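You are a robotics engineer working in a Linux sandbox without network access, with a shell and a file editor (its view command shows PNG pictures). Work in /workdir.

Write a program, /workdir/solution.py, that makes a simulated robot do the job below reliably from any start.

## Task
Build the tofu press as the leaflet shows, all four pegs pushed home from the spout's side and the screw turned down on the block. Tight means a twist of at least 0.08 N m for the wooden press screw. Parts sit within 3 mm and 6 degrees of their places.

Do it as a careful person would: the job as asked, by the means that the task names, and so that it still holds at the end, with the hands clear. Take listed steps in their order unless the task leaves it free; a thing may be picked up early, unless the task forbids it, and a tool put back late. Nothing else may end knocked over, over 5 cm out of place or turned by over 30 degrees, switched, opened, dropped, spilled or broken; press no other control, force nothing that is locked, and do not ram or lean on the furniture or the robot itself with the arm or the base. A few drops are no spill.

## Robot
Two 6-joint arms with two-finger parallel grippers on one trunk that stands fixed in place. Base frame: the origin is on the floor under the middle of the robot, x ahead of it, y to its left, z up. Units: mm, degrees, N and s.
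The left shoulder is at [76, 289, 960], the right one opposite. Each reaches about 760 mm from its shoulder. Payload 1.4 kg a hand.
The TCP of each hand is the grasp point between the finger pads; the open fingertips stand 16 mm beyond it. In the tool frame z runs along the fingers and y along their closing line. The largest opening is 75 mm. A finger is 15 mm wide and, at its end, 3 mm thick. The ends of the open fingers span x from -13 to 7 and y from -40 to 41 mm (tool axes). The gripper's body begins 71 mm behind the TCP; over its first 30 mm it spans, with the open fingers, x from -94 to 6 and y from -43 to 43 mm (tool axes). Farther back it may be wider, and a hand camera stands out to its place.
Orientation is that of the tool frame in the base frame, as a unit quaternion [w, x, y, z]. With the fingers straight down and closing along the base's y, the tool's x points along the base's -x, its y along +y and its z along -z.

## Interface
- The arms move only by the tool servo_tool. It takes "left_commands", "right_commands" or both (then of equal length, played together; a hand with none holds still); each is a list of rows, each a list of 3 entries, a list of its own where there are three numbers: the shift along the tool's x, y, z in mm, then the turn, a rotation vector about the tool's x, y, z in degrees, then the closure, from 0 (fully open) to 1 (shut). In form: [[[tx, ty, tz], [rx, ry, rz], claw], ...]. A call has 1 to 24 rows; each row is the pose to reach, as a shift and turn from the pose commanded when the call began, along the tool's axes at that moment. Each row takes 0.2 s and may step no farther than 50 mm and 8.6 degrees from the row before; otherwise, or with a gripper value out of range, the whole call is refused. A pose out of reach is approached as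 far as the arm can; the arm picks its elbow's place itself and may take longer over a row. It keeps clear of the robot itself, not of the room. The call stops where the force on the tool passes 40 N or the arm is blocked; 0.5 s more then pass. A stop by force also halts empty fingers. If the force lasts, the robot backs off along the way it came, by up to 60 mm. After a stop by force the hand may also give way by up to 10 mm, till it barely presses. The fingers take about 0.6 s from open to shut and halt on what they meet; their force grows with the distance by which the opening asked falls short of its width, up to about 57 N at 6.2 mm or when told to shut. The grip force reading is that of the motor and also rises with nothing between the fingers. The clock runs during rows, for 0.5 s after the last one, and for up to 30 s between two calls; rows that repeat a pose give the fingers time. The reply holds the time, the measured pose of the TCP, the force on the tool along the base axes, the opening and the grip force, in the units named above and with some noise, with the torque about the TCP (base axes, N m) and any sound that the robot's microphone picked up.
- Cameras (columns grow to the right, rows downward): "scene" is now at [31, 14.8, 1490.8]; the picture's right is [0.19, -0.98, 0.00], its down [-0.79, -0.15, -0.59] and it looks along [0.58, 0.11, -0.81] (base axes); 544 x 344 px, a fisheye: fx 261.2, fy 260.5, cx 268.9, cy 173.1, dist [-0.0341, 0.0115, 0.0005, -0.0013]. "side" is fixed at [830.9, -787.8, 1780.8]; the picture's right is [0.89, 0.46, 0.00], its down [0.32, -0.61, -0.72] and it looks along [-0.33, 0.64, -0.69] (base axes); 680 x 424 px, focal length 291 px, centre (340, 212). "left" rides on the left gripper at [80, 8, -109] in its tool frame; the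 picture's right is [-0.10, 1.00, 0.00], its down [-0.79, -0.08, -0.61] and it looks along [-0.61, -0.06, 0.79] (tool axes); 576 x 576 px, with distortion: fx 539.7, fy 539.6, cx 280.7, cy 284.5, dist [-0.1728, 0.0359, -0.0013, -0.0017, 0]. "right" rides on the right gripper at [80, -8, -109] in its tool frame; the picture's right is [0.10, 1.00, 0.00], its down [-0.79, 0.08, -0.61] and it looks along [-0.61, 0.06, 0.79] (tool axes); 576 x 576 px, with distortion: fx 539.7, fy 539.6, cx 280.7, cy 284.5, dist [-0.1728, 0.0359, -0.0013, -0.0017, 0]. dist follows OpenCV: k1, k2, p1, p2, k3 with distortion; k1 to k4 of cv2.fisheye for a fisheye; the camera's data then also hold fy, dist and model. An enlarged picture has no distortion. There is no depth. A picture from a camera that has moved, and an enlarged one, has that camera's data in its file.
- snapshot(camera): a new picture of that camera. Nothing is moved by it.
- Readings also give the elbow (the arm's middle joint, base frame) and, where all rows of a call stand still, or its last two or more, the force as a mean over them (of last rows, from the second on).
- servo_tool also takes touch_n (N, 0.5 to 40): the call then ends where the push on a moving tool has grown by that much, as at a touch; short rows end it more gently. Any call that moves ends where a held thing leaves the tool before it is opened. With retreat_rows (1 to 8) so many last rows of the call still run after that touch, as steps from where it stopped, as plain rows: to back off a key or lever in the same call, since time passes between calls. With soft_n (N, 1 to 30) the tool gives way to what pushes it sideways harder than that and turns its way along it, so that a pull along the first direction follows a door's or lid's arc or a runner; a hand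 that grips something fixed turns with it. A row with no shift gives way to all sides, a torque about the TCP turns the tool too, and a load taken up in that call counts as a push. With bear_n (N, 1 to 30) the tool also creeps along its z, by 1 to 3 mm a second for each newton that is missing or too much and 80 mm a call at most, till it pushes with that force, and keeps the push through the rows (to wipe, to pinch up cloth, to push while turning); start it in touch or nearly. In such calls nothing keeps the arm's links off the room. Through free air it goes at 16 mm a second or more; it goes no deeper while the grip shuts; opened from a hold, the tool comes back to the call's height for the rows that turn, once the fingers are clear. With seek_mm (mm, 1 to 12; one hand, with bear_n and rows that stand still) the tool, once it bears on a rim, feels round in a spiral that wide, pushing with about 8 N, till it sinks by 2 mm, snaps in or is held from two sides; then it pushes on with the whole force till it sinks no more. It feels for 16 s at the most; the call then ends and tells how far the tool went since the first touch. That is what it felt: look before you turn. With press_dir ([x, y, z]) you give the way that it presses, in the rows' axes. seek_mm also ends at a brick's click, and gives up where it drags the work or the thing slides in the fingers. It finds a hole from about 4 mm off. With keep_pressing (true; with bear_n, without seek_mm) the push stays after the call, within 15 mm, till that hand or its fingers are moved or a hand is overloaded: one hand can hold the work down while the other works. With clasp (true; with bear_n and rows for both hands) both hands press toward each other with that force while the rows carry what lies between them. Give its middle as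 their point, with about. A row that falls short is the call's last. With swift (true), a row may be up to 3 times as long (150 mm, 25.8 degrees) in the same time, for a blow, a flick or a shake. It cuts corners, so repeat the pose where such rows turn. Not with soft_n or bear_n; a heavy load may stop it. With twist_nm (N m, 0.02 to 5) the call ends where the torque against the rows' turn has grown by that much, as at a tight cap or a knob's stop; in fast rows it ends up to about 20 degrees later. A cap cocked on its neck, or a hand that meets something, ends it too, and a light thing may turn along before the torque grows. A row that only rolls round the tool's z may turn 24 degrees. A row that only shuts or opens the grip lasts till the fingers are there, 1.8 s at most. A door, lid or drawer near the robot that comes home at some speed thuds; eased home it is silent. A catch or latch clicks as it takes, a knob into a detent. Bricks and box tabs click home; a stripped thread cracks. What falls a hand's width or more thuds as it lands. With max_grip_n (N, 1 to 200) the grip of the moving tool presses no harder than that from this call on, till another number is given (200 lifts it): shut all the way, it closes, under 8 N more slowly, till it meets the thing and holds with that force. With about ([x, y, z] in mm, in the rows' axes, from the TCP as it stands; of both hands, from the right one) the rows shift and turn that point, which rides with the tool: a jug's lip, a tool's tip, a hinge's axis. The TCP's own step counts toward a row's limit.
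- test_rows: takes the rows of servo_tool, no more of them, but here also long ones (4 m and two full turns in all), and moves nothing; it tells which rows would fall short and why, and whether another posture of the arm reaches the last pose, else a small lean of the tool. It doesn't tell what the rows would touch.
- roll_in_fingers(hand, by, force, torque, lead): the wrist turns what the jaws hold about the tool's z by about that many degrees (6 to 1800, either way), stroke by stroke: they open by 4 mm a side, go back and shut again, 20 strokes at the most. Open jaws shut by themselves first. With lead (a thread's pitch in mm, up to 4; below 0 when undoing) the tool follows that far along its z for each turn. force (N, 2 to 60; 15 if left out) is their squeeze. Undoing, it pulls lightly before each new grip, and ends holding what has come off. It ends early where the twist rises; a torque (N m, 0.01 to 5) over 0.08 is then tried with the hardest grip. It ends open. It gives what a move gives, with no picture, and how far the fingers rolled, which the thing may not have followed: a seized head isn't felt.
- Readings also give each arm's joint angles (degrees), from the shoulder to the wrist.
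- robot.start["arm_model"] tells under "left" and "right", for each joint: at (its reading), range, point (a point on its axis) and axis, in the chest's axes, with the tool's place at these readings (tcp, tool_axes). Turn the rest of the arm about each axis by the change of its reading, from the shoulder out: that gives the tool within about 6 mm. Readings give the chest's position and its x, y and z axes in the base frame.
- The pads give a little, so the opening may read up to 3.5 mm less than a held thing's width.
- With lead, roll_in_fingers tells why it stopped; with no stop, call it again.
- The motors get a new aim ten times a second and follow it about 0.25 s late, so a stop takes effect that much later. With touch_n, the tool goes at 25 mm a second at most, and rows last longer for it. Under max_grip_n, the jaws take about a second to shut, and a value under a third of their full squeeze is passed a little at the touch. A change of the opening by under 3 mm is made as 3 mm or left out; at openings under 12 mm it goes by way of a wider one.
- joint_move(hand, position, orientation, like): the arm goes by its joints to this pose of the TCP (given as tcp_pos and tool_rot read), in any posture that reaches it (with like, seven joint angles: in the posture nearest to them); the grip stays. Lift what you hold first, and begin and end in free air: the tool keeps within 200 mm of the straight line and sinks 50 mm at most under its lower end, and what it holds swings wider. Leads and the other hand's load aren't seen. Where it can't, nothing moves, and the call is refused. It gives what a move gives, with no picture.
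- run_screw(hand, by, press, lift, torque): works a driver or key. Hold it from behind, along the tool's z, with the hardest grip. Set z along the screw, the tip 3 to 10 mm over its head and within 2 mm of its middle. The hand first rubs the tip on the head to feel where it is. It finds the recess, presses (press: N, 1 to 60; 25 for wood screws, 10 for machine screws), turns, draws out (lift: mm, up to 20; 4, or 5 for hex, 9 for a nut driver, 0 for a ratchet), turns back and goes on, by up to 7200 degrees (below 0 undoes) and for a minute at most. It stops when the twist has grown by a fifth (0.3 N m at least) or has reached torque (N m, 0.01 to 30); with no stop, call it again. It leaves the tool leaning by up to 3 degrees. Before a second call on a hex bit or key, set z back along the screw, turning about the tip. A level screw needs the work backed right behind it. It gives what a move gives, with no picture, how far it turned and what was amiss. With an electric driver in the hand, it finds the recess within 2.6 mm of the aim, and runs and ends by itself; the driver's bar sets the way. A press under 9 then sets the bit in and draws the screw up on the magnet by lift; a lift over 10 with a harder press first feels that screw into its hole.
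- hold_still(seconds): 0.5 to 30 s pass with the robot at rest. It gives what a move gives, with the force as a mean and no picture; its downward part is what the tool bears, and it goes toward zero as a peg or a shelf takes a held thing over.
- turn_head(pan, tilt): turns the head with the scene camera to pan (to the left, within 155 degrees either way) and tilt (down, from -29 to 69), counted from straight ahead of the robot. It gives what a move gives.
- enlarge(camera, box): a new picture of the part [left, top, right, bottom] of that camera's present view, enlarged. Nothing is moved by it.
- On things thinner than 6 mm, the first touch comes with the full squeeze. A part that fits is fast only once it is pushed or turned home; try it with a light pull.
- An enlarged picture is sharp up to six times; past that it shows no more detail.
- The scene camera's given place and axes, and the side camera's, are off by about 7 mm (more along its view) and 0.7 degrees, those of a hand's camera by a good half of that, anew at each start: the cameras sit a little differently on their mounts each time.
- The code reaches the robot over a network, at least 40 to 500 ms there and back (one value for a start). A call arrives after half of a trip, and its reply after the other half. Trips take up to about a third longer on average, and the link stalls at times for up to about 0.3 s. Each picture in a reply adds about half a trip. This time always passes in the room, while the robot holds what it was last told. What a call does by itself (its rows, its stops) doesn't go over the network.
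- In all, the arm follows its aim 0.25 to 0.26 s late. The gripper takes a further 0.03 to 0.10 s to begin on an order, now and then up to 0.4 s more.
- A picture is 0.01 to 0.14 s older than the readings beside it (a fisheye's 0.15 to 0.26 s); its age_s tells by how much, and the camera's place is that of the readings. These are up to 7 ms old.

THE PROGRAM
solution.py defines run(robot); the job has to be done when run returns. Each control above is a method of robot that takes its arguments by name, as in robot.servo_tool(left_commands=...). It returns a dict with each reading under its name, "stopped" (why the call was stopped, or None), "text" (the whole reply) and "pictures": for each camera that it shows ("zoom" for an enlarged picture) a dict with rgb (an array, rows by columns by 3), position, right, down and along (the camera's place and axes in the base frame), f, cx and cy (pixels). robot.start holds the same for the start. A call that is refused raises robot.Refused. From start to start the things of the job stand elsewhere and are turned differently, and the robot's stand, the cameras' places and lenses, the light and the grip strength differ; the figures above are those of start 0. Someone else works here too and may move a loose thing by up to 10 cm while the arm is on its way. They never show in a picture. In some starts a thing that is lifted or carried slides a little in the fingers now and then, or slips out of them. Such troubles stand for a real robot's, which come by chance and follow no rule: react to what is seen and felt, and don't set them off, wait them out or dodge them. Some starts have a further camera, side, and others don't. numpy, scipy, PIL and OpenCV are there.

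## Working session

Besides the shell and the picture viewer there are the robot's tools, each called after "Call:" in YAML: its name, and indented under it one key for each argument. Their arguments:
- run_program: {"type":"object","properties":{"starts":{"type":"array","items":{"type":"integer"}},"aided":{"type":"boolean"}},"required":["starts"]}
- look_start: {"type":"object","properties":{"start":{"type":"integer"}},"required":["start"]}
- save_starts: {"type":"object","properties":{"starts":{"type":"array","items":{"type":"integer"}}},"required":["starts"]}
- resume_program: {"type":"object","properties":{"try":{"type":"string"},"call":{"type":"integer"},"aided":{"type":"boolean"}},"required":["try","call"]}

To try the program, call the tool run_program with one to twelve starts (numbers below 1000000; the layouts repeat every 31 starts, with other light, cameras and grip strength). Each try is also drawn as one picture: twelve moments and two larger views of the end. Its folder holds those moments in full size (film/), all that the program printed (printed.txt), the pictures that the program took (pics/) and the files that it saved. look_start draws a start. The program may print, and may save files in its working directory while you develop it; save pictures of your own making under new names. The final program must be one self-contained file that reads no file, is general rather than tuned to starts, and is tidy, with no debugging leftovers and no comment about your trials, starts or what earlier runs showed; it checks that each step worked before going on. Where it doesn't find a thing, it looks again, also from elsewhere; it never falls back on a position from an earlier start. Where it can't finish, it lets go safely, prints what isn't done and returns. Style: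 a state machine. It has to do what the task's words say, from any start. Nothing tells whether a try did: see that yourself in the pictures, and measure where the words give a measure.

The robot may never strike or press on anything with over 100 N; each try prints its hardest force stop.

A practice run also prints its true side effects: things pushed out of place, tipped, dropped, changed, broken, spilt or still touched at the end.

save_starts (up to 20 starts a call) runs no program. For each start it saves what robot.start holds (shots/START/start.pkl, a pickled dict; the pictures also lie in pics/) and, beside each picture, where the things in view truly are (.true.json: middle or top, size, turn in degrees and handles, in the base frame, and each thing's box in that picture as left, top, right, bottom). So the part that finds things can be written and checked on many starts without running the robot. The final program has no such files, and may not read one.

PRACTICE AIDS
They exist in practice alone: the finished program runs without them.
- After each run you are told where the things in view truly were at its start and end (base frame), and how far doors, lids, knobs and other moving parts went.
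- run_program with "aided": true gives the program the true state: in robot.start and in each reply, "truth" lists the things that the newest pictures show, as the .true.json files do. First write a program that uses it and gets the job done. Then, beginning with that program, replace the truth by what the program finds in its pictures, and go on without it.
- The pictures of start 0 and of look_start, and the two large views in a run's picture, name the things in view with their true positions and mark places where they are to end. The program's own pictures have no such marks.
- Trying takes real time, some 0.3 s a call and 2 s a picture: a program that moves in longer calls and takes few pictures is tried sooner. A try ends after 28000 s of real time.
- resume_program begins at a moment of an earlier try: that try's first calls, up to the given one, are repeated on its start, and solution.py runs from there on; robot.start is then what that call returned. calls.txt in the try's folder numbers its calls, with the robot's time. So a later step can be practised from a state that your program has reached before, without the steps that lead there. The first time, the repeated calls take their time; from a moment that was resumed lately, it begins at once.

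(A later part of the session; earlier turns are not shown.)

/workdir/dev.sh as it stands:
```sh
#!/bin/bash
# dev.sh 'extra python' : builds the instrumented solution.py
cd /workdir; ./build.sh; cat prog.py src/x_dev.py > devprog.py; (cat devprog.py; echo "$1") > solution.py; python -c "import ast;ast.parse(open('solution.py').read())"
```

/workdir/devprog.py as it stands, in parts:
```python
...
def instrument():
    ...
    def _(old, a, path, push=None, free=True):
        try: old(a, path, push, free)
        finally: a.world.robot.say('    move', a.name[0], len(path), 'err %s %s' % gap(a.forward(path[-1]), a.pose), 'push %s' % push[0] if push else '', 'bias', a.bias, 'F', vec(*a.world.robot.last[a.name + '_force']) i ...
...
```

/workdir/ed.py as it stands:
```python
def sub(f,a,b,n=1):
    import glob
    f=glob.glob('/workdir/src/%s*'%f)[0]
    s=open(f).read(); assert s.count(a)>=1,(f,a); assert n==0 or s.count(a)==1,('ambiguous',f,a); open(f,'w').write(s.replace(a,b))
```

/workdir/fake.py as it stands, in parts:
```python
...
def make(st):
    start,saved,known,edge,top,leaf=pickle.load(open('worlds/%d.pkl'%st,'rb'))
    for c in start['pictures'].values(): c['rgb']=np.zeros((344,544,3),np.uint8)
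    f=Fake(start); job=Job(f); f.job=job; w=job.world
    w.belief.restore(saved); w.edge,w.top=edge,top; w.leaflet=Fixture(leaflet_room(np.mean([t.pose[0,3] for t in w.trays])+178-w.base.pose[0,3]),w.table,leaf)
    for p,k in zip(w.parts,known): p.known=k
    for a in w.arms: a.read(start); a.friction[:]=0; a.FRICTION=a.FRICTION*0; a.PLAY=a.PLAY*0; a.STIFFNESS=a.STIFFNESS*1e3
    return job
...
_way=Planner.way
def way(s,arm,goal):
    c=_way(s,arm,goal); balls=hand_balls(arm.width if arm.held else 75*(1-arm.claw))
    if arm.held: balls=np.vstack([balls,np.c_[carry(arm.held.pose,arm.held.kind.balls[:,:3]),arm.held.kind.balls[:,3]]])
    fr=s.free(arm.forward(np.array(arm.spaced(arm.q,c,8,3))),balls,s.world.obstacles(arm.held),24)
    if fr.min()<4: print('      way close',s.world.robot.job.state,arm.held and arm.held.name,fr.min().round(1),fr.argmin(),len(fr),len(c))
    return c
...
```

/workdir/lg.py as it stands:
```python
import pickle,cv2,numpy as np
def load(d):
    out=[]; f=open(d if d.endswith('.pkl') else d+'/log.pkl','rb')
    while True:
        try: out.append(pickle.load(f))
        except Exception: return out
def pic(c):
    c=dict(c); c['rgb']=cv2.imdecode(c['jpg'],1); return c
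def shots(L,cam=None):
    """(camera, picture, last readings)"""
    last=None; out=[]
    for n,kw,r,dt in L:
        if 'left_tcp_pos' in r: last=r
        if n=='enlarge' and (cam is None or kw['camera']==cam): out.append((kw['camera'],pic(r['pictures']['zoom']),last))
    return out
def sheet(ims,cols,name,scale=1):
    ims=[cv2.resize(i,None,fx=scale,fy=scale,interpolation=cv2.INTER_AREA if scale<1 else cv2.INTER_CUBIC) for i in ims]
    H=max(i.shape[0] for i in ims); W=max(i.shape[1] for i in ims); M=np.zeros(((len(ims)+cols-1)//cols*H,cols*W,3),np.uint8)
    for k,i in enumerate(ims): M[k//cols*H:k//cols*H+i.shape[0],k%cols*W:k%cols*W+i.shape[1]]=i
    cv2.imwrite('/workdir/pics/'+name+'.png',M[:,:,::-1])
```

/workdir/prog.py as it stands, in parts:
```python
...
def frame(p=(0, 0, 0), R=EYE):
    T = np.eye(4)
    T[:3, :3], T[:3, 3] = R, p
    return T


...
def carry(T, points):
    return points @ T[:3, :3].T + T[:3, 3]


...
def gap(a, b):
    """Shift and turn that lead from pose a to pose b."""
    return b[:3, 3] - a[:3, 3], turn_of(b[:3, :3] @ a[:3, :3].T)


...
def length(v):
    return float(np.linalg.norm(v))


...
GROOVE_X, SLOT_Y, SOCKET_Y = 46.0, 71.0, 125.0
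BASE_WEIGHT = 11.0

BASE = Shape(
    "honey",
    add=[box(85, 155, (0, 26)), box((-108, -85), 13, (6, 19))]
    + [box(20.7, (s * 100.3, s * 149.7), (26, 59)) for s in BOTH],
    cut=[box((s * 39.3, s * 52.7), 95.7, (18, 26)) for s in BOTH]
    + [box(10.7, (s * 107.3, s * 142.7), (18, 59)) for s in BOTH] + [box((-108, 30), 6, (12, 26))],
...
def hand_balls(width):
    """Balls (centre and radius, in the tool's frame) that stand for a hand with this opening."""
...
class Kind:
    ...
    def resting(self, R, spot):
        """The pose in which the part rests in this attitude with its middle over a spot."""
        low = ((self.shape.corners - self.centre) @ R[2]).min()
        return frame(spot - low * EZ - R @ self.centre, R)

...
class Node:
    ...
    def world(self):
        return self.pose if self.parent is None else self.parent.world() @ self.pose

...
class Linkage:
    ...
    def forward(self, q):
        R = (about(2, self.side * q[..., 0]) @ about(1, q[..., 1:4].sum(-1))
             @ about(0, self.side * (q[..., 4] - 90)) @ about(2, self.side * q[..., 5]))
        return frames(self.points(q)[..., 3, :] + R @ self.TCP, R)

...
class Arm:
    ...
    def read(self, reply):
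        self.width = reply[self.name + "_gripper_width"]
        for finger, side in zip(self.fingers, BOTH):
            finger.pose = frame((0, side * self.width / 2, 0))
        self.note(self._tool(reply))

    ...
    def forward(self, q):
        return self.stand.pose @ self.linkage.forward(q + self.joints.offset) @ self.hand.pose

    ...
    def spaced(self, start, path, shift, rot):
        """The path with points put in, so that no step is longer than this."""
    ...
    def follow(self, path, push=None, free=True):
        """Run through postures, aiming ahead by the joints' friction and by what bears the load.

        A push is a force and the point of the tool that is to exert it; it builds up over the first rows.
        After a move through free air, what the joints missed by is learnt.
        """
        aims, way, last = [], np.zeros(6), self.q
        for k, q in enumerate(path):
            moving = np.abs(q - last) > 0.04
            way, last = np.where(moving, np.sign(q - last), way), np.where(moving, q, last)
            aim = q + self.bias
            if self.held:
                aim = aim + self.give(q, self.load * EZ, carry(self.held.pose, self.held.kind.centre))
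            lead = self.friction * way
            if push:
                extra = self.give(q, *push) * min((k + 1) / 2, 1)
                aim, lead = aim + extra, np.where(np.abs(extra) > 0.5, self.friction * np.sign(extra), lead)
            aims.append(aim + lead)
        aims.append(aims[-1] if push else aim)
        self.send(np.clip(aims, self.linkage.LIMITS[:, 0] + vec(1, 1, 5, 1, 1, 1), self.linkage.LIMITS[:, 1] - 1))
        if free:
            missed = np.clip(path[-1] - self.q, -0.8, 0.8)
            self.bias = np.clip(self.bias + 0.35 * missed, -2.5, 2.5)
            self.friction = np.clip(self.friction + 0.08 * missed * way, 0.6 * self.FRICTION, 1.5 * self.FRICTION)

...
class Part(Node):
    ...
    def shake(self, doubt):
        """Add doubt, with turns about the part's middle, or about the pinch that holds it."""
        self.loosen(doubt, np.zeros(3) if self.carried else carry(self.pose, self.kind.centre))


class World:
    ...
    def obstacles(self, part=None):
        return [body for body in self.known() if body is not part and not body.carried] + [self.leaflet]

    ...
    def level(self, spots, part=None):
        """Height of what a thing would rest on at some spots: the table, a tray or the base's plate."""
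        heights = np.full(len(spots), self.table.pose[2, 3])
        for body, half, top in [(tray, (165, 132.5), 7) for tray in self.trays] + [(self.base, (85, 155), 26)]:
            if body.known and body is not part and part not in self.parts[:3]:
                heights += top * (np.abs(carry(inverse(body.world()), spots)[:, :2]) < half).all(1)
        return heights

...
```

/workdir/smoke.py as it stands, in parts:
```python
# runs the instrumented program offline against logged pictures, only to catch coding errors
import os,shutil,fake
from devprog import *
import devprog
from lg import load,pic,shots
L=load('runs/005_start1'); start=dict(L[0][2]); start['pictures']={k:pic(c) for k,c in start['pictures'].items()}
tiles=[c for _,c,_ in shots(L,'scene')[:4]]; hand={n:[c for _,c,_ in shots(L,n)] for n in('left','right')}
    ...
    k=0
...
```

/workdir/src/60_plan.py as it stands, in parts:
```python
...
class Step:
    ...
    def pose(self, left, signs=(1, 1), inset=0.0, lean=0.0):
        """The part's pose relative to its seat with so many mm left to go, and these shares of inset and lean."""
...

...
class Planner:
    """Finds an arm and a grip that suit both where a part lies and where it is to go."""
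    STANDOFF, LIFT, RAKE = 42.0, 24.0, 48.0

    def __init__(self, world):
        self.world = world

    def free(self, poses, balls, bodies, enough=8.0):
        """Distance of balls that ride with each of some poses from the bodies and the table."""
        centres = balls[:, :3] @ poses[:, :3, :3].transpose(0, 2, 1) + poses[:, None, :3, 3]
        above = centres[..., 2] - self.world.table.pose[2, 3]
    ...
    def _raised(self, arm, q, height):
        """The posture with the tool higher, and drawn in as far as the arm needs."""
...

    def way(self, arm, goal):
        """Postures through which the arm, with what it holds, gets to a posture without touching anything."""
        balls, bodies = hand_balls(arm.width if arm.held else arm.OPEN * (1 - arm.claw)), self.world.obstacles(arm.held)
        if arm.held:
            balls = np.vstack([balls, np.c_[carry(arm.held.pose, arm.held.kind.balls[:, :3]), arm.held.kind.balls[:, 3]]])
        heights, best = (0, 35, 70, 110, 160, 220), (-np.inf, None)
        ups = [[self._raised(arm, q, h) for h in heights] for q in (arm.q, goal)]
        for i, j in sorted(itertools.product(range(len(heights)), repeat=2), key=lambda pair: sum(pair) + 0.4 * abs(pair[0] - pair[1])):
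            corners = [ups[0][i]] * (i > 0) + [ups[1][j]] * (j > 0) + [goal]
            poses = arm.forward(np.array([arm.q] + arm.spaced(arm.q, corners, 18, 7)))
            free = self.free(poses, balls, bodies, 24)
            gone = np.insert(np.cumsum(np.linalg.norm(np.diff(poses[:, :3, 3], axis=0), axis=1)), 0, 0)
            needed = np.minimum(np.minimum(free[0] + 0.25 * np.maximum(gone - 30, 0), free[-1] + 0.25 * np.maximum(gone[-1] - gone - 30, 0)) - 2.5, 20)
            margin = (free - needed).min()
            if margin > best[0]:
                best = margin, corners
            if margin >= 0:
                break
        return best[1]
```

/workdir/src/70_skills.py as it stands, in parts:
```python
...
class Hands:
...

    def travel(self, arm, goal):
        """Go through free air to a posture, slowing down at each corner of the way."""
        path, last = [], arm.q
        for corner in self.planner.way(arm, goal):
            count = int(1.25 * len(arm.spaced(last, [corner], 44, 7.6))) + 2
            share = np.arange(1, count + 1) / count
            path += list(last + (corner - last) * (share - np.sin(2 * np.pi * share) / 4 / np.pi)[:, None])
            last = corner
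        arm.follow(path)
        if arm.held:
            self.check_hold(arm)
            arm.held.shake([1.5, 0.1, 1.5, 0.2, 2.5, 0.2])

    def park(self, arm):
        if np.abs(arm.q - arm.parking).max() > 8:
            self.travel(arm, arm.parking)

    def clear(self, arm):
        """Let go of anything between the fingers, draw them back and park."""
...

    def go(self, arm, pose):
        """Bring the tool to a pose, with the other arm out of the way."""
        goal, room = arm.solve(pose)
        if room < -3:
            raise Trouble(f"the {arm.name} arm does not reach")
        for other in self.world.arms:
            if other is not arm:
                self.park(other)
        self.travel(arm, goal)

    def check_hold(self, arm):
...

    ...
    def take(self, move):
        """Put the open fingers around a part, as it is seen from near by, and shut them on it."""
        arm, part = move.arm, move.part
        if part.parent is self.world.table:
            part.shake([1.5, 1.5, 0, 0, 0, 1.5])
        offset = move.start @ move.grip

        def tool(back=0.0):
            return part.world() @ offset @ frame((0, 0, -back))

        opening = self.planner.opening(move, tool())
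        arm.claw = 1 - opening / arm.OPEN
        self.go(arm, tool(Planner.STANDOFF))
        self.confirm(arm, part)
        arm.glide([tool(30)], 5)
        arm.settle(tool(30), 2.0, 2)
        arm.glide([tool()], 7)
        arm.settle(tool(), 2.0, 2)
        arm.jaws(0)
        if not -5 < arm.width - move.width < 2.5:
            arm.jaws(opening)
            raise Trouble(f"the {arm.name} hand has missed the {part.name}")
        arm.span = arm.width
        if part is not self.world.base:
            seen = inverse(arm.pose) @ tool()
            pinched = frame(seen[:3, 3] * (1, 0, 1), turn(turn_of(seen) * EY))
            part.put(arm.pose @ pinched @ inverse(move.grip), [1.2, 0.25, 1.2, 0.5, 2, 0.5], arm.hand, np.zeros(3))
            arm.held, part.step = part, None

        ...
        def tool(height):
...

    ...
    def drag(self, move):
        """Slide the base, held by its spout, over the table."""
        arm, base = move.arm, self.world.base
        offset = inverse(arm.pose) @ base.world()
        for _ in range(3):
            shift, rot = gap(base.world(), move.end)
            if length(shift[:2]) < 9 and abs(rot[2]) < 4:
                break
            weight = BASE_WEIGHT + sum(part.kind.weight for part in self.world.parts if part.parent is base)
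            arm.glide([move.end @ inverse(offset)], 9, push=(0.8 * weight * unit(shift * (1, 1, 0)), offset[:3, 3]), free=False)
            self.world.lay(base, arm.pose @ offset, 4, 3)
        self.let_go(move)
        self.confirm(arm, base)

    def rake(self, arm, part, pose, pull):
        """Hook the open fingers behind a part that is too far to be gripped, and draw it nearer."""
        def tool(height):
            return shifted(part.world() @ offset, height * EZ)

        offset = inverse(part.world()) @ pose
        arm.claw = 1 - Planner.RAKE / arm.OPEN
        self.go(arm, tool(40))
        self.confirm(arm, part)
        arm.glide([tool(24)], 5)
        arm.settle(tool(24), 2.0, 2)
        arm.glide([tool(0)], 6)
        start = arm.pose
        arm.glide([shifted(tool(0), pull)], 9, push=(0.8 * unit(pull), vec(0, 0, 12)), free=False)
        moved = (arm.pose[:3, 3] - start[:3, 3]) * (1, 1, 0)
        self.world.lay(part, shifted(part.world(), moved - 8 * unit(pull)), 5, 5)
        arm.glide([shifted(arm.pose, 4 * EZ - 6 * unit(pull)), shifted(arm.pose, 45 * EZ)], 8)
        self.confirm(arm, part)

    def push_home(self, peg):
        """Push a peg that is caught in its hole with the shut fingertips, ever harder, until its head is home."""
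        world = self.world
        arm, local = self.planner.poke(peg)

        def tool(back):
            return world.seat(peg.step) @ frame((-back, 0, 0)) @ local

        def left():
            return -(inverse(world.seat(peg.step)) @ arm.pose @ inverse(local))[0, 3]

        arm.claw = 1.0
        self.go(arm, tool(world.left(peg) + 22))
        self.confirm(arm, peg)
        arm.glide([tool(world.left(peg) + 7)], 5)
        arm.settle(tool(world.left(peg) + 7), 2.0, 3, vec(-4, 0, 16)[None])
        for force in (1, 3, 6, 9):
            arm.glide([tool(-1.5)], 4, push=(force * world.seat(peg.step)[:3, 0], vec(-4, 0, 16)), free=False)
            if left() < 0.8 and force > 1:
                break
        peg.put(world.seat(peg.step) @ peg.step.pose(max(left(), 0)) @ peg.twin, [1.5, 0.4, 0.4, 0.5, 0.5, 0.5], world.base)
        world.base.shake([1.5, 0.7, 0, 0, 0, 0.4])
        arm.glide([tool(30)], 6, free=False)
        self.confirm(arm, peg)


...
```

View /workdir/pics/m.png

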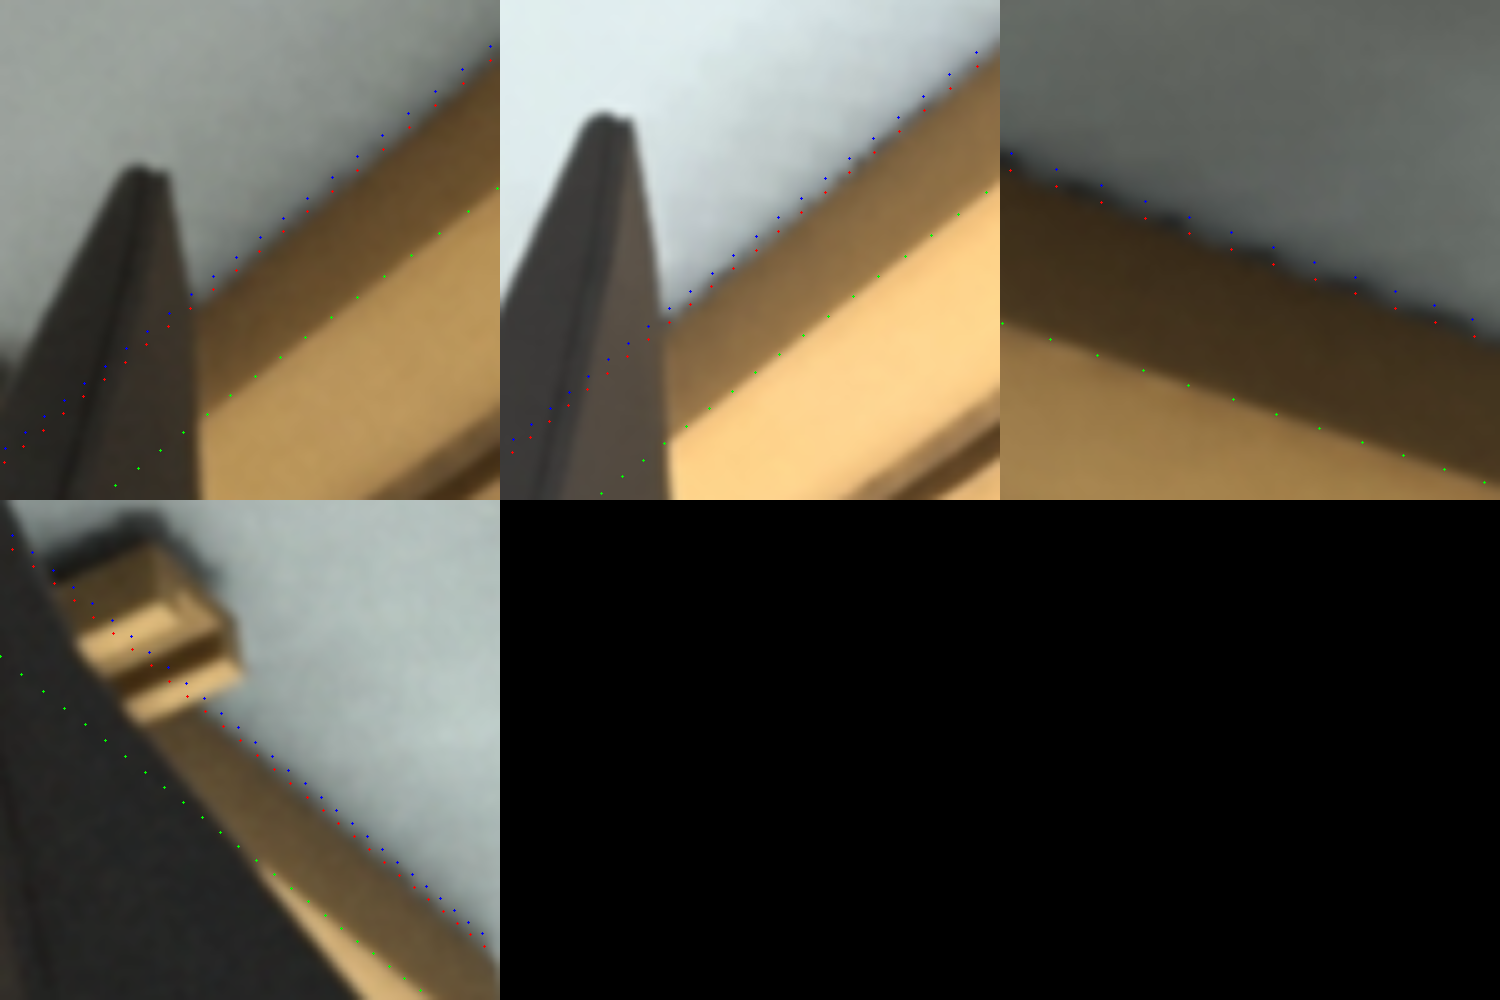

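```bash
cd /workdir && python - <<'E'
from ed import sub
import re
sub('20','BASE_WEIGHT = 11.0','BASE_WEIGHT, FEET = 11.0, 3.0')
sub('20','''        low = ((self.shape.corners - self.centre) @ R[2]).min()
''','''        low = ((self.shape.corners - self.centre) @ R[2]).min() - FEET * (self.shape is BASE)
''')
sub('55','(self.base, (85, 155), 26)','(self.base, (85, 155), 26 + FEET)')
s=open('src/60_plan.py').read()
i=s.index('    def way(self, arm, goal):')
s=s[:i]+'''    def way(self, arm, goal, opening):
        """Postures (raised, raised over the goal, the goal) through which the arm gets there without touching anything."""
        first, later = (hand_balls(round(width)) for width in (arm.width, arm.width if arm.held else opening))
        if arm.held:
            first = later = np.vstack([first, np.c_[carry(arm.held.pose, arm.held.kind.balls[:, :3]), arm.held.kind.balls[:, 3]]])
        bodies, heights = self.world.obstacles(arm.held), (0, 20, 45, 75, 110, 160, 220)

        def free(start, end, balls):
            return self.free(arm.forward(np.array([start] + arm.spaced(start, [end], 18, 7))), balls, bodies, self.BERTH + 2)

        ups, costs = [[self._raised(arm, q, h) for h in heights] for q in (arm.q, goal)], []
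        for q, raised, balls in zip((arm.q, goal), ups, (first, later)):
            rooms = [free(q, up, balls) for up in raised]
            costs.append([h + 60 * max(min(room[0], self.BERTH) - 2.5 - room.min(), 0) for h, room in zip(heights, rooms)])
        best = np.inf, None
        for i, j in sorted(itertools.product(range(len(heights)), repeat=2), key=lambda pair: costs[0][pair[0]] + costs[1][pair[1]]):
            if costs[0][i] + costs[1][j] >= best[0]:
                break
            room = free(ups[0][i], ups[1][j], first if later is first else np.vstack([first, later])).min()
            cost = costs[0][i] + costs[1][j] + 30 * max(self.BERTH - room, 0)
            if cost < best[0]:
                best = cost, (ups[0][i], ups[1][j], goal)
        return best[1]
'''
s=s.replace("STANDOFF, LIFT, RAKE = 42.0, 24.0, 48.0","STANDOFF, LIFT, RAKE, BERTH = 42.0, 24.0, 48.0, 18.0").replace('self.BERTH','self.ROOM').replace('RAKE, BERTH','RAKE, ROOM')
open('src/60_plan.py','w').write(s)
s=open('src/70_skills.py').read()
i=s.index('    def travel('); j=s.index('    def park(')
s=s[:i]+'''    def travel(self, arm, goal, opening):
        """Go through free air to a posture, slowing down at each corner of the way; the fingers move once they are clear."""
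        path, last = [], arm.q
        for k, corner in enumerate(self.planner.way(arm, goal, opening)):
            if np.abs(corner - last).max() > 0.1:
                count = int(1.25 * len(arm.spaced(last, [corner], 44, 7.6))) + 2
                share = np.arange(1, count + 1) / count
                path += list(last + (corner - last) * (share - np.sin(2 * np.pi * share) / 4 / np.pi)[:, None])
            last = corner
            if k == 0 and not arm.held and abs(opening - arm.width) > 2:
                arm.follow(path)
                path, arm.claw = [], 1 - opening / arm.OPEN
        arm.follow(path)
        if arm.held:
            self.check_hold(arm)
            arm.held.shake([1.5, 0.1, 1.5, 0.2, 2.5, 0.2])

'''+s[j:]
open('src/70_skills.py','w').write(s)
sub('70','self.travel(arm, arm.parking)','self.travel(arm, arm.parking, arm.width)')
sub('70','def go(self, arm, pose):','def go(self, arm, pose, opening=0.0):')
sub('70','        self.travel(arm, goal)\n','        self.travel(arm, goal, opening)\n')
sub('70','''        arm.claw = 1 - opening / arm.OPEN
        self.go(arm, tool(Planner.STANDOFF))''','''        self.go(arm, tool(Planner.STANDOFF), opening)''')
sub('70','''        arm.claw = 1 - Planner.RAKE / arm.OPEN
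        self.go(arm, tool(40))''','''        self.go(arm, tool(40), Planner.RAKE)''')
sub('70','''        arm.claw = 1.0
        self.go(''','''        self.go(''')
sub('80','''                arm.claw = 1 - opening / arm.OPEN
                self.hands.go(arm, frame((min(x - 170, 400), y - arm.side * (170 + out), z + 150), R))''','''                self.hands.go(arm, frame((min(x - 170, 400), y - arm.side * (170 + out), z + 150), R), opening)''')
sub('40','''        aims, way, last = [], np.zeros(6), self.q
''','''        if not len(path):
            return
        aims, way, last = [], np.zeros(6), self.q
''')
sub('70','''        for _ in range(3):
            shift, rot = gap(base.world(), move.end)
            if length(shift[:2]) < 9 and abs(rot[2]) < 4:
                break''','''        for _ in range(3):
            shift, rot = gap(base.world(), move.end)
            if length(shift[:2]) < 15 and abs(rot[2]) < 7:
                break''')
sub('70','push=(0.8 * weight','push=(0.68 * weight')
sub('x_dev',"        try: old(a, path, push, free)","        if not len(path): return\n        try: old(a, path, push, free)")
s=open('fake.py').read()
s=s.replace("def way(s,arm,goal):\n    c=_way(s,arm,goal); balls=hand_balls(arm.width if arm.held else 75*(1-arm.claw))","def way(s,arm,goal,opening):\n    c=_way(s,arm,goal,opening); balls=hand_balls(arm.width if arm.held else opening)")
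s=s.replace("fr=s.free(arm.forward(np.array(arm.spaced(arm.q,c,8,3)))","fr=s.free(arm.forward(np.array(arm.spaced(c[0],c[1:],8,3)))")
s=s.replace("    for p,k in zip(w.parts,known)","    w.base.pose[2,3]=3\n    for p,k in zip(w.parts,known)")
open('fake.py','w').write(s)
E
./ft.sh | grep -v ASIDE
```

```text
=== start 1
cpu 19 sim 697 looks 140
=== start 3
cpu 19 sim 714 looks 140
=== start 6
 0.2s peg        right cost  8.8 w16 from [303. 150. 766.] z[-0.   0.3 -1. ] room 27 to [ 436. -272.  790.] z[-0.   0.9 -0.5] room 17 short 28
      way close fit peg -7.0 53 78 3
 0.2s peg        left  cost  6.6 w16 from [303. 198. 767.] z[-0. -0. -1.] room 27 to [429.   1. 790.] z[ 0.  -0.9 -0.5] room 34 short 28
cpu 29 sim 791 looks 148
=== start 7
 0.3s peg        left  cost  8.8 w16 from [353. 303. 766.] z[ 0.5 -0.  -0.9] room 25 to [421. -95. 796.] z[ 0.5 -0.  -0.9] room 50 short 28
cpu 17 sim 704 looks 136
=== start 8
cpu 20 sim 688 looks 134
=== start 9
 0.3s peg        left  cost  6.1 w16 from [357. 536. 753.] z[ 0.8  0.  -0.6] room 37 to [ 426. -183.  790.] z[ 0.8  0.  -0.6] room 14 short 0
cpu 24 sim 718 looks 142
=== start 10
 0.3s peg        left  cost  6.0 w16 from [369. 440. 755.] z[ 0.8 -0.  -0.6] room 22 to [ 421. -181.  792.] z[ 0.8 -0.  -0.6] room 23 short 0
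cpu 36 sim 753 looks 148
=== start 11
 0.4s peg        right cost  6.5 w16 from [343. 204. 762.] z[ 0.3  0.2 -0.9] room 31 to [ 430. -213.  789.] z[ 0.3  0.7 -0.7] room 43 short 12
cpu 22 sim 716 looks 138
=== start 13
cpu 14 sim 685 looks 132
=== start 15
cpu 20 sim 694 looks 136
=== start 16
cpu 25 sim 714 looks 144
=== start 4
cpu 18 sim 735 looks 140
```

```bash
cd /workdir && ./dev.sh 'STOP=lambda job: job.troubles>=1' && OMP_NUM_THREADS=1 python smoke.py | tail -3 | cut -c1-200
```

```text
  28    0.0     move l 6 err [-0.3 -0.2 -0. ] [0. 0. 0.]  bias [ 0.1  0.  -0.   0.   0.   0. ] F [0.4 0.  0.4] w 75.0
  30    0.0     move l 27 err [ 0.7 -0.6  0. ] [ 0.   0.  -0.1]  bias [-0. -0. -0.  0. -0. -0.] F [0.4 0.  0.4] w 75.0
  34    0.0   survey 1s mi
```

Call:
run_program:
  starts: [1,11,13,8]
  aided: true

```text
start 1: the program ran to its end; ended at 308 s after 158 calls; force stops 0; side effects: none; picture: runs/014_start1/film.png
truly, at the start (base frame, mm): tofu press base middle [538.0, -38.0, 771.0], turned -91.0 degrees; long side board middle [613.0, 288.0, 781.0], turned -88.0 degrees; long side board middle [558.0, 286.0, 781.0], turned -88.0 degrees; short end board middle [501.0, 329.0, 777.0], turned -88.0 degrees; short end board middle [446.0, 327.0, 777.0], turned -88.0 degrees; slatted drain grate middle [357.0, -336.0, 755.0], turned -88.0 degrees; press lid middle [460.0, -332.0, 776.0], turned -88.0 degrees; round pressure block middle [479.0, 186.0, 760.0], turned -167.0 degrees; press upright middle [605.0, -328.0, 757.0], turned 2.0 degrees; press upright middle [543.0, -331.0, 757.0], turned 2.0 degrees; cross beam middle [475.0, -463.0, 758.0], turned 2.0 degrees; locking peg middle [364.0, 380.0, 755.0], turned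 -88.0 degrees; locking peg middle [366.0, 336.0, 755.0], turned -88.0 degrees; locking peg middle [368.0, 292.0, 755.0], turned -88.0 degrees; locking peg middle [370.0, 248.0, 755.0], turned -88.0 degrees; wooden press screw middle [337.0, -92.0, 749.0], turned -141.0 degrees
truly, at the end (base frame, mm): tofu press base middle [456.0, -62.0, 771.0], turned -89.0 degrees; long side board middle [421.0, -64.0, 795.0], turned -89.0 degrees; long side board middle [513.0, -62.0, 795.0], turned -89.0 degrees; short end board middle [465.0, 8.0, 799.0], turned 1.0 degrees; short end board middle [468.0, -134.0, 799.0], turned -179.0 degrees; slatted drain grate middle [360.0, -338.0, 755.0], turned -88.0 degrees; press lid middle [460.0, -332.0, 776.0], turned -88.0 degrees; round pressure block middle [479.0, 186.0, 760.0], turned -167.0 degrees; press upright middle [605.0, -328.0, 757.0], turned 2.0 degrees; press upright middle [543.0, -331.0, 757.0], turned 2.0 degrees; cross beam middle [475.0, -463.0, 758.0], turned 2.0 degrees; locking peg middle [364.0, 380.0, 755.0], turned -88.0 degrees; locking peg middle [366.0, 336.0, 755.0], turned -88.0 degrees; locking peg middle [368.0, 292.0, 755.0], turned -88.0 degrees; locking peg middle [370.0, 248.0, 755.0], turned -88.0 degrees; wooden press screw middle [362.0, 469.0, 749.0], turned -130.0 degrees
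fetch: the right arm was stopped: stopped in row 6 (right hand): the held thing left the tool; the commanded pose is now the measured one
steps 4 troubles 1 calls 158 clock 308.2 cpu 33

start 11: the program ran to its end; ended at 181 s after 88 calls; force stops 0; side effects: tofu side is still touched; picture: runs/014_start11/film.png
truly, at the start (base frame, mm): tofu press base middle [535.0, -89.0, 771.0], turned -88.0 degrees; long side board middle [620.0, 225.0, 781.0], turned -90.0 degrees; long side board middle [565.0, 225.0, 781.0], turned -90.0 degrees; short end board middle [510.0, 270.0, 777.0], turned -90.0 degrees; short end board middle [455.0, 270.0, 777.0], turned -90.0 degrees; slatted drain grate middle [349.0, -371.0, 755.0], turned -88.0 degrees; press lid middle [452.0, -368.0, 776.0], turned -88.0 degrees; round pressure block middle [355.0, -51.0, 753.0], turned 73.0 degrees; press upright middle [597.0, -365.0, 757.0], turned 2.0 degrees; press upright middle [535.0, -367.0, 757.0], turned 2.0 degrees; cross beam middle [466.0, -499.0, 758.0], turned 2.0 degrees; locking peg middle [375.0, 327.0, 755.0], turned -90.0 degrees; locking peg middle [375.0, 283.0, 755.0], turned -90.0 degrees; locking peg middle [375.0, 239.0, 755.0], turned -90.0 degrees; locking peg middle [375.0, 195.0, 755.0], turned -90.0 degrees; wooden press screw middle [288.0, 120.0, 749.0], turned -117.0 degrees
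truly, at the end (base frame, mm): tofu press base middle [459.0, -91.0, 771.0], turned -90.0 degrees; long side board middle [638.0, 227.0, 782.0], turned -92.0 degrees; long side board middle [517.0, -90.0, 795.0], turned -90.0 degrees; short end board middle [524.0, 273.0, 777.0], turned -91.0 degrees; short end board middle [469.0, 275.0, 777.0], turned -91.0 degrees; slatted drain grate middle [349.0, -371.0, 755.0], turned -88.0 degrees; press lid middle [452.0, -368.0, 776.0], turned -88.0 degrees; round pressure block middle [376.0, 467.0, 753.0], turned 132.0 degrees; press upright middle [597.0, -365.0, 757.0], turned 2.0 degrees; press upright middle [535.0, -367.0, 757.0], turned 2.0 degrees; cross beam middle [466.0, -499.0, 758.0], turned 2.0 degrees; locking peg middle [391.0, 334.0, 755.0], turned -91.0 degrees; locking peg middle [389.0, 290.0, 755.0], turned -91.0 degrees; locking peg middle [388.0, 246.0, 755.0], turned -91.0 degrees; locking peg middle [387.0, 202.0, 755.0], turned -92.0 degrees; wooden press screw middle [288.0, 120.0, 749.0], turned -117.0 degrees
fetch: the left arm was stopped: out of reach
steps 1 troubles 1 calls 88 clock 180.8 cpu 25

start 13: the program ran to its end; ended at 329 s after 169 calls; force stops 0; side effects: tofu end is still touched; picture: runs/014_start13/film.png
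truly, at the start (base frame, mm): tofu press base middle [573.0, -50.0, 771.0], turned -89.0 degrees; long side board middle [670.0, 275.0, 781.0], turned -90.0 degrees; long side board middle [615.0, 275.0, 781.0], turned -90.0 degrees; short end board middle [560.0, 320.0, 777.0], turned -90.0 degrees; short end board middle [505.0, 320.0, 777.0], turned -90.0 degrees; slatted drain grate middle [414.0, -316.0, 755.0], turned -91.0 degrees; press lid middle [517.0, -317.0, 776.0], turned -91.0 degrees; round pressure block middle [359.0, 53.0, 753.0], turned -94.0 degrees; press upright middle [662.0, -322.0, 757.0], turned -1.0 degrees; press upright middle [600.0, -321.0, 757.0], turned -1.0 degrees; cross beam middle [525.0, -450.0, 758.0], turned -1.0 degrees; locking peg middle [425.0, 377.0, 755.0], turned -90.0 degrees; locking peg middle [425.0, 333.0, 755.0], turned -90.0 degrees; locking peg middle [425.0, 289.0, 755.0], turned -90.0 degrees; locking peg middle [425.0, 245.0, 755.0], turned -90.0 degrees; wooden press screw middle [479.0, 513.0, 749.0], turned -157.0 degrees
truly, at the end (base frame, mm): tofu press base middle [438.0, -58.0, 771.0], turned -92.0 degrees; long side board middle [405.0, -57.0, 795.0], turned -92.0 degrees; long side board middle [496.0, -60.0, 795.0], turned -92.0 degrees; short end board middle [560.0, 320.0, 777.0], turned -90.0 degrees; short end board middle [449.0, -129.0, 799.0], turned 178.0 degrees; slatted drain grate middle [414.0, -316.0, 755.0], turned -91.0 degrees; press lid middle [517.0, -317.0, 776.0], turned -91.0 degrees; round pressure block middle [390.0, 467.0, 753.0], turned -54.0 degrees; press upright middle [662.0, -322.0, 757.0], turned -1.0 degrees; press upright middle [600.0, -321.0, 757.0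], turned -1.0 degrees; cross beam middle [525.0, -450.0, 758.0], turned -1.0 degrees; locking peg middle [425.0, 377.0, 755.0], turned -90.0 degrees; locking peg middle [425.0, 333.0, 755.0], turned -90.0 degrees; locking peg middle [425.0, 289.0, 755.0], turned -90.0 degrees; locking peg middle [425.0, 245.0, 755.0], turned -90.0 degrees; wooden press screw middle [479.0, 513.0, 749.0], turned -157.0 degrees
fit: the left arm does not reach
steps 2 troubles 1 calls 169 clock 329.1 cpu 41

start 8: the program ran to its end; ended at 216 s after 101 calls; force stops 0; side effects: tofu side is still touched; picture: runs/014_start8/film.png
truly, at the start (base frame, mm): tofu press base middle [575.0, 59.0, 771.0], turned -90.0 degrees; long side board middle [663.0, 373.0, 781.0], turned -91.0 degrees; long side board middle [608.0, 374.0, 781.0], turned -91.0 degrees; short end board middle [553.0, 419.0, 777.0], turned -91.0 degrees; short end board middle [498.0, 420.0, 777.0], turned -91.0 degrees; slatted drain grate middle [415.0, -232.0, 755.0], turned 85.0 degrees; press lid middle [511.0, -232.0, 776.0], turned -94.0 degrees; round pressure block middle [370.0, 170.0, 753.0], turned 18.0 degrees; press upright middle [656.0, -243.0, 757.0], turned -4.0 degrees; press upright middle [594.0, -239.0, 757.0], turned -4.0 degrees; cross beam middle [513.0, -364.0, 758.0], turned -4.0 degrees; locking peg middle [419.0, 478.0, 755.0], turned -91.0 degrees; locking peg middle [419.0, 434.0, 755.0], turned -91.0 degrees; locking peg middle [418.0, 390.0, 755.0], turned -91.0 degrees; locking peg middle [418.0, 346.0, 755.0], turned -91.0 degrees; wooden press screw middle [384.0, 52.0, 749.0], turned 57.0 degrees
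truly, at the end (base frame, mm): tofu press base middle [452.0, 54.0, 771.0], turned -94.0 degrees; long side board middle [678.0, 376.0, 781.0], turned -89.0 degrees; long side board middle [509.0, 50.0, 795.0], turned -94.0 degrees; short end board middle [563.0, 419.0, 777.0], turned -89.0 degrees; short end board middle [508.0, 418.0, 777.0], turned -89.0 degrees; slatted drain grate middle [415.0, -232.0, 755.0], turned 85.0 degrees; press lid middle [511.0, -232.0, 776.0], turned -94.0 degrees; round pressure block middle [381.0, 554.0, 753.0], turned -72.0 degrees; press upright middle [656.0, -243.0, 757.0], turned -4.0 degrees; press upright middle [594.0, -239.0, 757.0], turned -4.0 degrees; cross beam middle [513.0, -364.0, 758.0], turned -4.0 degrees; locking peg middle [427.0, 474.0, 755.0], turned -89.0 degrees; locking peg middle [427.0, 430.0, 755.0], turned -89.0 degrees; locking peg middle [428.0, 386.0, 755.0], turned -89.0 degrees; locking peg middle [429.0, 342.0, 755.0], turned -89.0 degrees; wooden press screw middle [394.0, -482.0, 749.0], turned -31.0 degrees
fetch: the left hand has missed the long board
steps 1 troubles 1 calls 101 clock 215.6 cpu 33
```

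```bash
cd /workdir && cat > v.sh <<'E'
#!/bin/bash
# v.sh dir from to : the dev log between two call numbers
awk -v a=$2 -v b=${3:-99999} '$1>=a && $1<=b' runs/$1/dev.txt | sed 's/bias \[[^]]*\]//; s/np.float64//; s/   */  /g' | cut -c1-${4:-200}
E
chmod +x v.sh; ./v.sh 014_start1 143 160; echo; ./v.sh 014_start11 72 90; echo; ./v.sh 014_start8 85 102
```

```text
 143  279.7  look left 0.2s left:85 base:80 long:83 long:92 end:85 hand [ 1.2 -0.3  1. ][-0.  -0.  0.1] | 
 144  279.7  look head 0.2s left:84 base:78 long:87 long:91 end:75 end:65  | 
 144  279.7  OBSERVE rel [-0.5 -0.5  0.8] [-0.2  0.3 -0.2] tips [-0.5 -0.7  0.4]
 146  283.2  jaws ((32.0),) -> 32.0 hand [ 0.  -0.  0.1][ 0.  0. -0.]
 147  285.5  move l 6 err [-1.1  2.8 -2.1] [0.1 0.1 0.1]  F [-0.4 -0.3 -0.5] w 32.0
 148  285.5  look left 0.2s left:88 base:83 long:86 long:91 end:89 hand [-0.2 -1.8 -0.6][ 0.  0.1 -0.2] | 
 148  285.5 SEATED end board [-0.1 -0.9  0.3] [ 0.1  0.2 -0.1]
 148  285.5 CHOOSE
 148  285.5 PLAN grate right cost 3.7 w14 [ 353.2 -346.5  765.2] [-0.  0. -1.] step 4 (-1, -1) 0
 148  285.5 FETCH
 150  293.6  move l 27 err [ 1.1 -1.7  1.7] [-0.1 -0.1  0.1]  F [ 0.8 -0.2  0. ] w 32.0
 151  298.8  move r 18 err [-0.9 -0.3 -0.1] [-0.2  0.2 -0.3]  F [-1.1 -0.8  0.8] w 34.0
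 152  298.8  look right 0.2s right:85 base:49 grate:79 lid:84 hand [-0.3 -0.2 -0.2][ 0.2 -0.  0.2] | 
 153  300.9  move r 3 err [-1.4 -0.2  0.8] [0.  0.1 0.1]  F [-1.2  0.6 -0.5] w 34.0
 154  302.9  move r 5 err [2.7 0.1 1.5] [-0.  -0.3  0. ]  F [ 1.7 -0.6 -0.4] w 34.0
 155  304.0  move r 1 err [ 0.3  0.  -0.1] [-0.  -0.2  0. ]  F [-0.2  0.4 -0.1] w 34.0
 156  305.3  jaws (0,) -> 13.1 hand [0.3 0.  0. ][-0.  0. -0.]
 157  307.2 STOPPED stopped in row 6 (right hand): the held thing left the tool; the commanded pose is now the measured one
 158  308.2 TROUBLE: the right arm was stopped: stopped in row 6 (right hand): the held thing left the tool; the commanded pose is now the measured one
 158  308.2  move r 5 err [ 1.6  0.2 -0.3] [-0.  -0.2  0. ]  F [-0.6 -0.6  0.1] w 0.0
 158  308.2 TROUBLE

  72  155.5  move l 2 err [ 0.5 -0.8  0.1] [-0.3  0.1  0.1] push [-0. -0. -0.]  F [-4.1  2.  0.9] w 11.6
  72  155.5  PRESS rel [ 0.4 -1.  -0.9] [-0.3  0.1  0.1] tips [ 0.5 -1.1 -0.4]
  73  155.5  look left 0.2s right:72 base:90 beam:79 grate:88 uprig:79 long:79 hand [0.1 0.3 1.6][-0.1 -0.  0.2] | 
  74  155.5  look head 0.1s base:81 long:82  | 
  74  155.5  OBSERVE rel [ 0.3 -0.1  0.5] [-0.2  0.2  0.2] tips [ 0.7 -0.1  0.9]
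  76  158.8  jaws ((32.0),) -> 32.3 hand [-1.1  0.7 -0. ][ 0.1  0.2 -0. ]
  77  161.0  move l 6 err [-3.2 -1.3 -5.6] [ 0.4  0.8 -0.1]  F [-3.4  1.4 -0.7] w 32.3
  78  161.0  look left 0.1s right:65 base:89 beam:76 grate:87 uprig:91 uprig:81 lid:77 long:76 hand [ 2.1  1.3 -0.3][-0.1 -0.  0.2] | 
  78  161.0 SEATED long board [ 0.1 -0.1  0.2] [-0.  0.1  0.2]
  78  161.0 CHOOSE
  78  161.0 PLAN long board left cost 1.3 w17 [616.7 317.4 801.4] [ 0.5 -0.  -0.9] step 1 (-1, -1) 0
  78  161.0 FETCH
  79  163.4  move l 4 err [ 0.7 -0.9 -1.3] [ 0.  -0.1 -0.2]  F [1.4 0.2 0. ] w 32.3
  80  168.5  move l 21 err [-0.1  0.  3.5] [-0.1 -0.3  0. ]  F [0.1 0.2 0.2] w 23.5
  81  168.5  look left 0.1s left:51 long:89 hand [ 1.1  0.8 -0.2][-0.2 -0.  0.3] | 
  82  170.5  move l 3 err [-1.  1.1 -0.4] [0.  0.2 0.1]  F [-0.9 -0.3  0.2] w 23.5
  83  172.5  move l 5 err [ 8.6  0.9 24.2] [ 0.1 -2.7  0. ]  F [-1.8 -0.2  6.3] w 23.5
  84  174.8  move l 7 err [ 9.4  0.9 23.9] [ 0.1 -3.1  0.1]  F [-3.7  0.5  8.1] w 23.5
  85  177.2  move l 7 err [ 9.1  0.7 23.8] [ 0.2 -3.1  0.1]  F [-2.8 -0.2  6.1] w 23.5
  86  178.3  jaws (0,) -> 0.0 hand [ 0.5 -1.7 -0.2][-0.5 -0.  -0.2]
  88  180.8 TROUBLE: the left arm was stopped: out of reach
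  88  180.8 TROUBLE

  85  190.0  look left 0.2s right:69 base:80 uprig:91 uprig:90 long:81 hand [ 0.4 -0.2  1.3][ 0.2 -0.3 -0.2] | base[-0.9 -0.1  0. ][-0.1  0.  -0.2]
  86  192.1  move l 4 err [1.1 0.8 0.2] [ 0.2 -0.2  0.2]  F [-0.1  0.4 -0.9] w 16.8
  87  192.1  look left 0.1s base:73 uprig:80 long:80 hand [-0.3 -0.4  0.5][ 0.1  0.  -0.1] | 
  88  192.1  look head 0.3s base:65 long!0  | 
  88  192.1  OBSERVE rel [ 2.9  3.1 16.8] [  1.7 -14.  0.1] tips [ 3.5  3.2 12.5]
  88  192.1  ALIGN rel [ 2.9  3.1 16.8] [  1.7 -14.  0.1] tips [ 3.5  3.2 12.5]
  89  197.1  move l 16 err [-2.  -1.  -0.1] [-0.1 -0.1 -0.2]  F [-1.2  1.6 -0.7] w 16.8
  89  197.1  ENTER rel [-1.6 -1.3  0. ] [-0.2 -0.1 -0.2] tips [-1.9 -1.3  0.3]
  91  199.2  jaws ((23.3),) -> 23.7 hand [-0.1  0.  -0. ][-0.  0. -0.]
  92  201.3  move l 6 err [ 0.4  0.7 -3.8] [-0.  0.3  0.1]  F [-0.7  1.8  0.4] w 23.7
  93  201.3  look left 0.1s right:73 base:79 uprig:88 uprig:95 lid:85 long:89 hand [ 0.7 -0.2  1.1][ 0.  -0.1 -0.1] | 
  93  201.3 SEATED long board [-0.2  0.4  0.4] [-0.2  0.1 -0. ]
  93  201.3 CHOOSE
  93  201.3 PLAN long board left cost 1.3 w17 [661.1 289.5 799.1] [ 0.6 -0.  -0.8] step 1 (1, -1) 0
  93  201.3 FETCH
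  94  206.6  move l 20 err [ 0.3  0.2 -0. ] [-0.2  0.1 -0. ]  F [1.2 0.4 0.2] w 23.7
  95  206.6  look left 0.1s left:74 long:83 hand [ 0.2  2.4 -1.1][0.  0.1 0.1] | 
  96  208.4  move l 3 err [-1.5  0.9  1.3] [-0.  -0.1  0.1]  F [ 1.2 -0.8  1.4] w 23.7
  97  210.4  move l 5 err [-10.3  0.4  -2.4] [0.1 2.1 0. ]  F [ 1.1 -0.8  0.6] w 23.7
  98  211.8  move l 3 err [-10.  -1.3  -8.1] [-0.3  2.4 -0.3]  F [ 0.  -0.9  0.1] w 23.7
  99  213.5  move l 4 err [-3.1  0.3 -2. ] [0.2 0.9 0.1]  F [ 0.3  0.9 -0.1] w 23.7
 100  214.5  jaws (0,) -> 0.0 hand [ 0.3 -0.3 -0.3][-0.  -0.1  0. ]
 101  215.6  jaws ((23.3),) -> 23.1 hand [-0.3  0.  -0.2][0.  0.1 0. ]
 101  215.6 TROUBLE: the left hand has missed the long board
 101  215.6 TROUBLE
```

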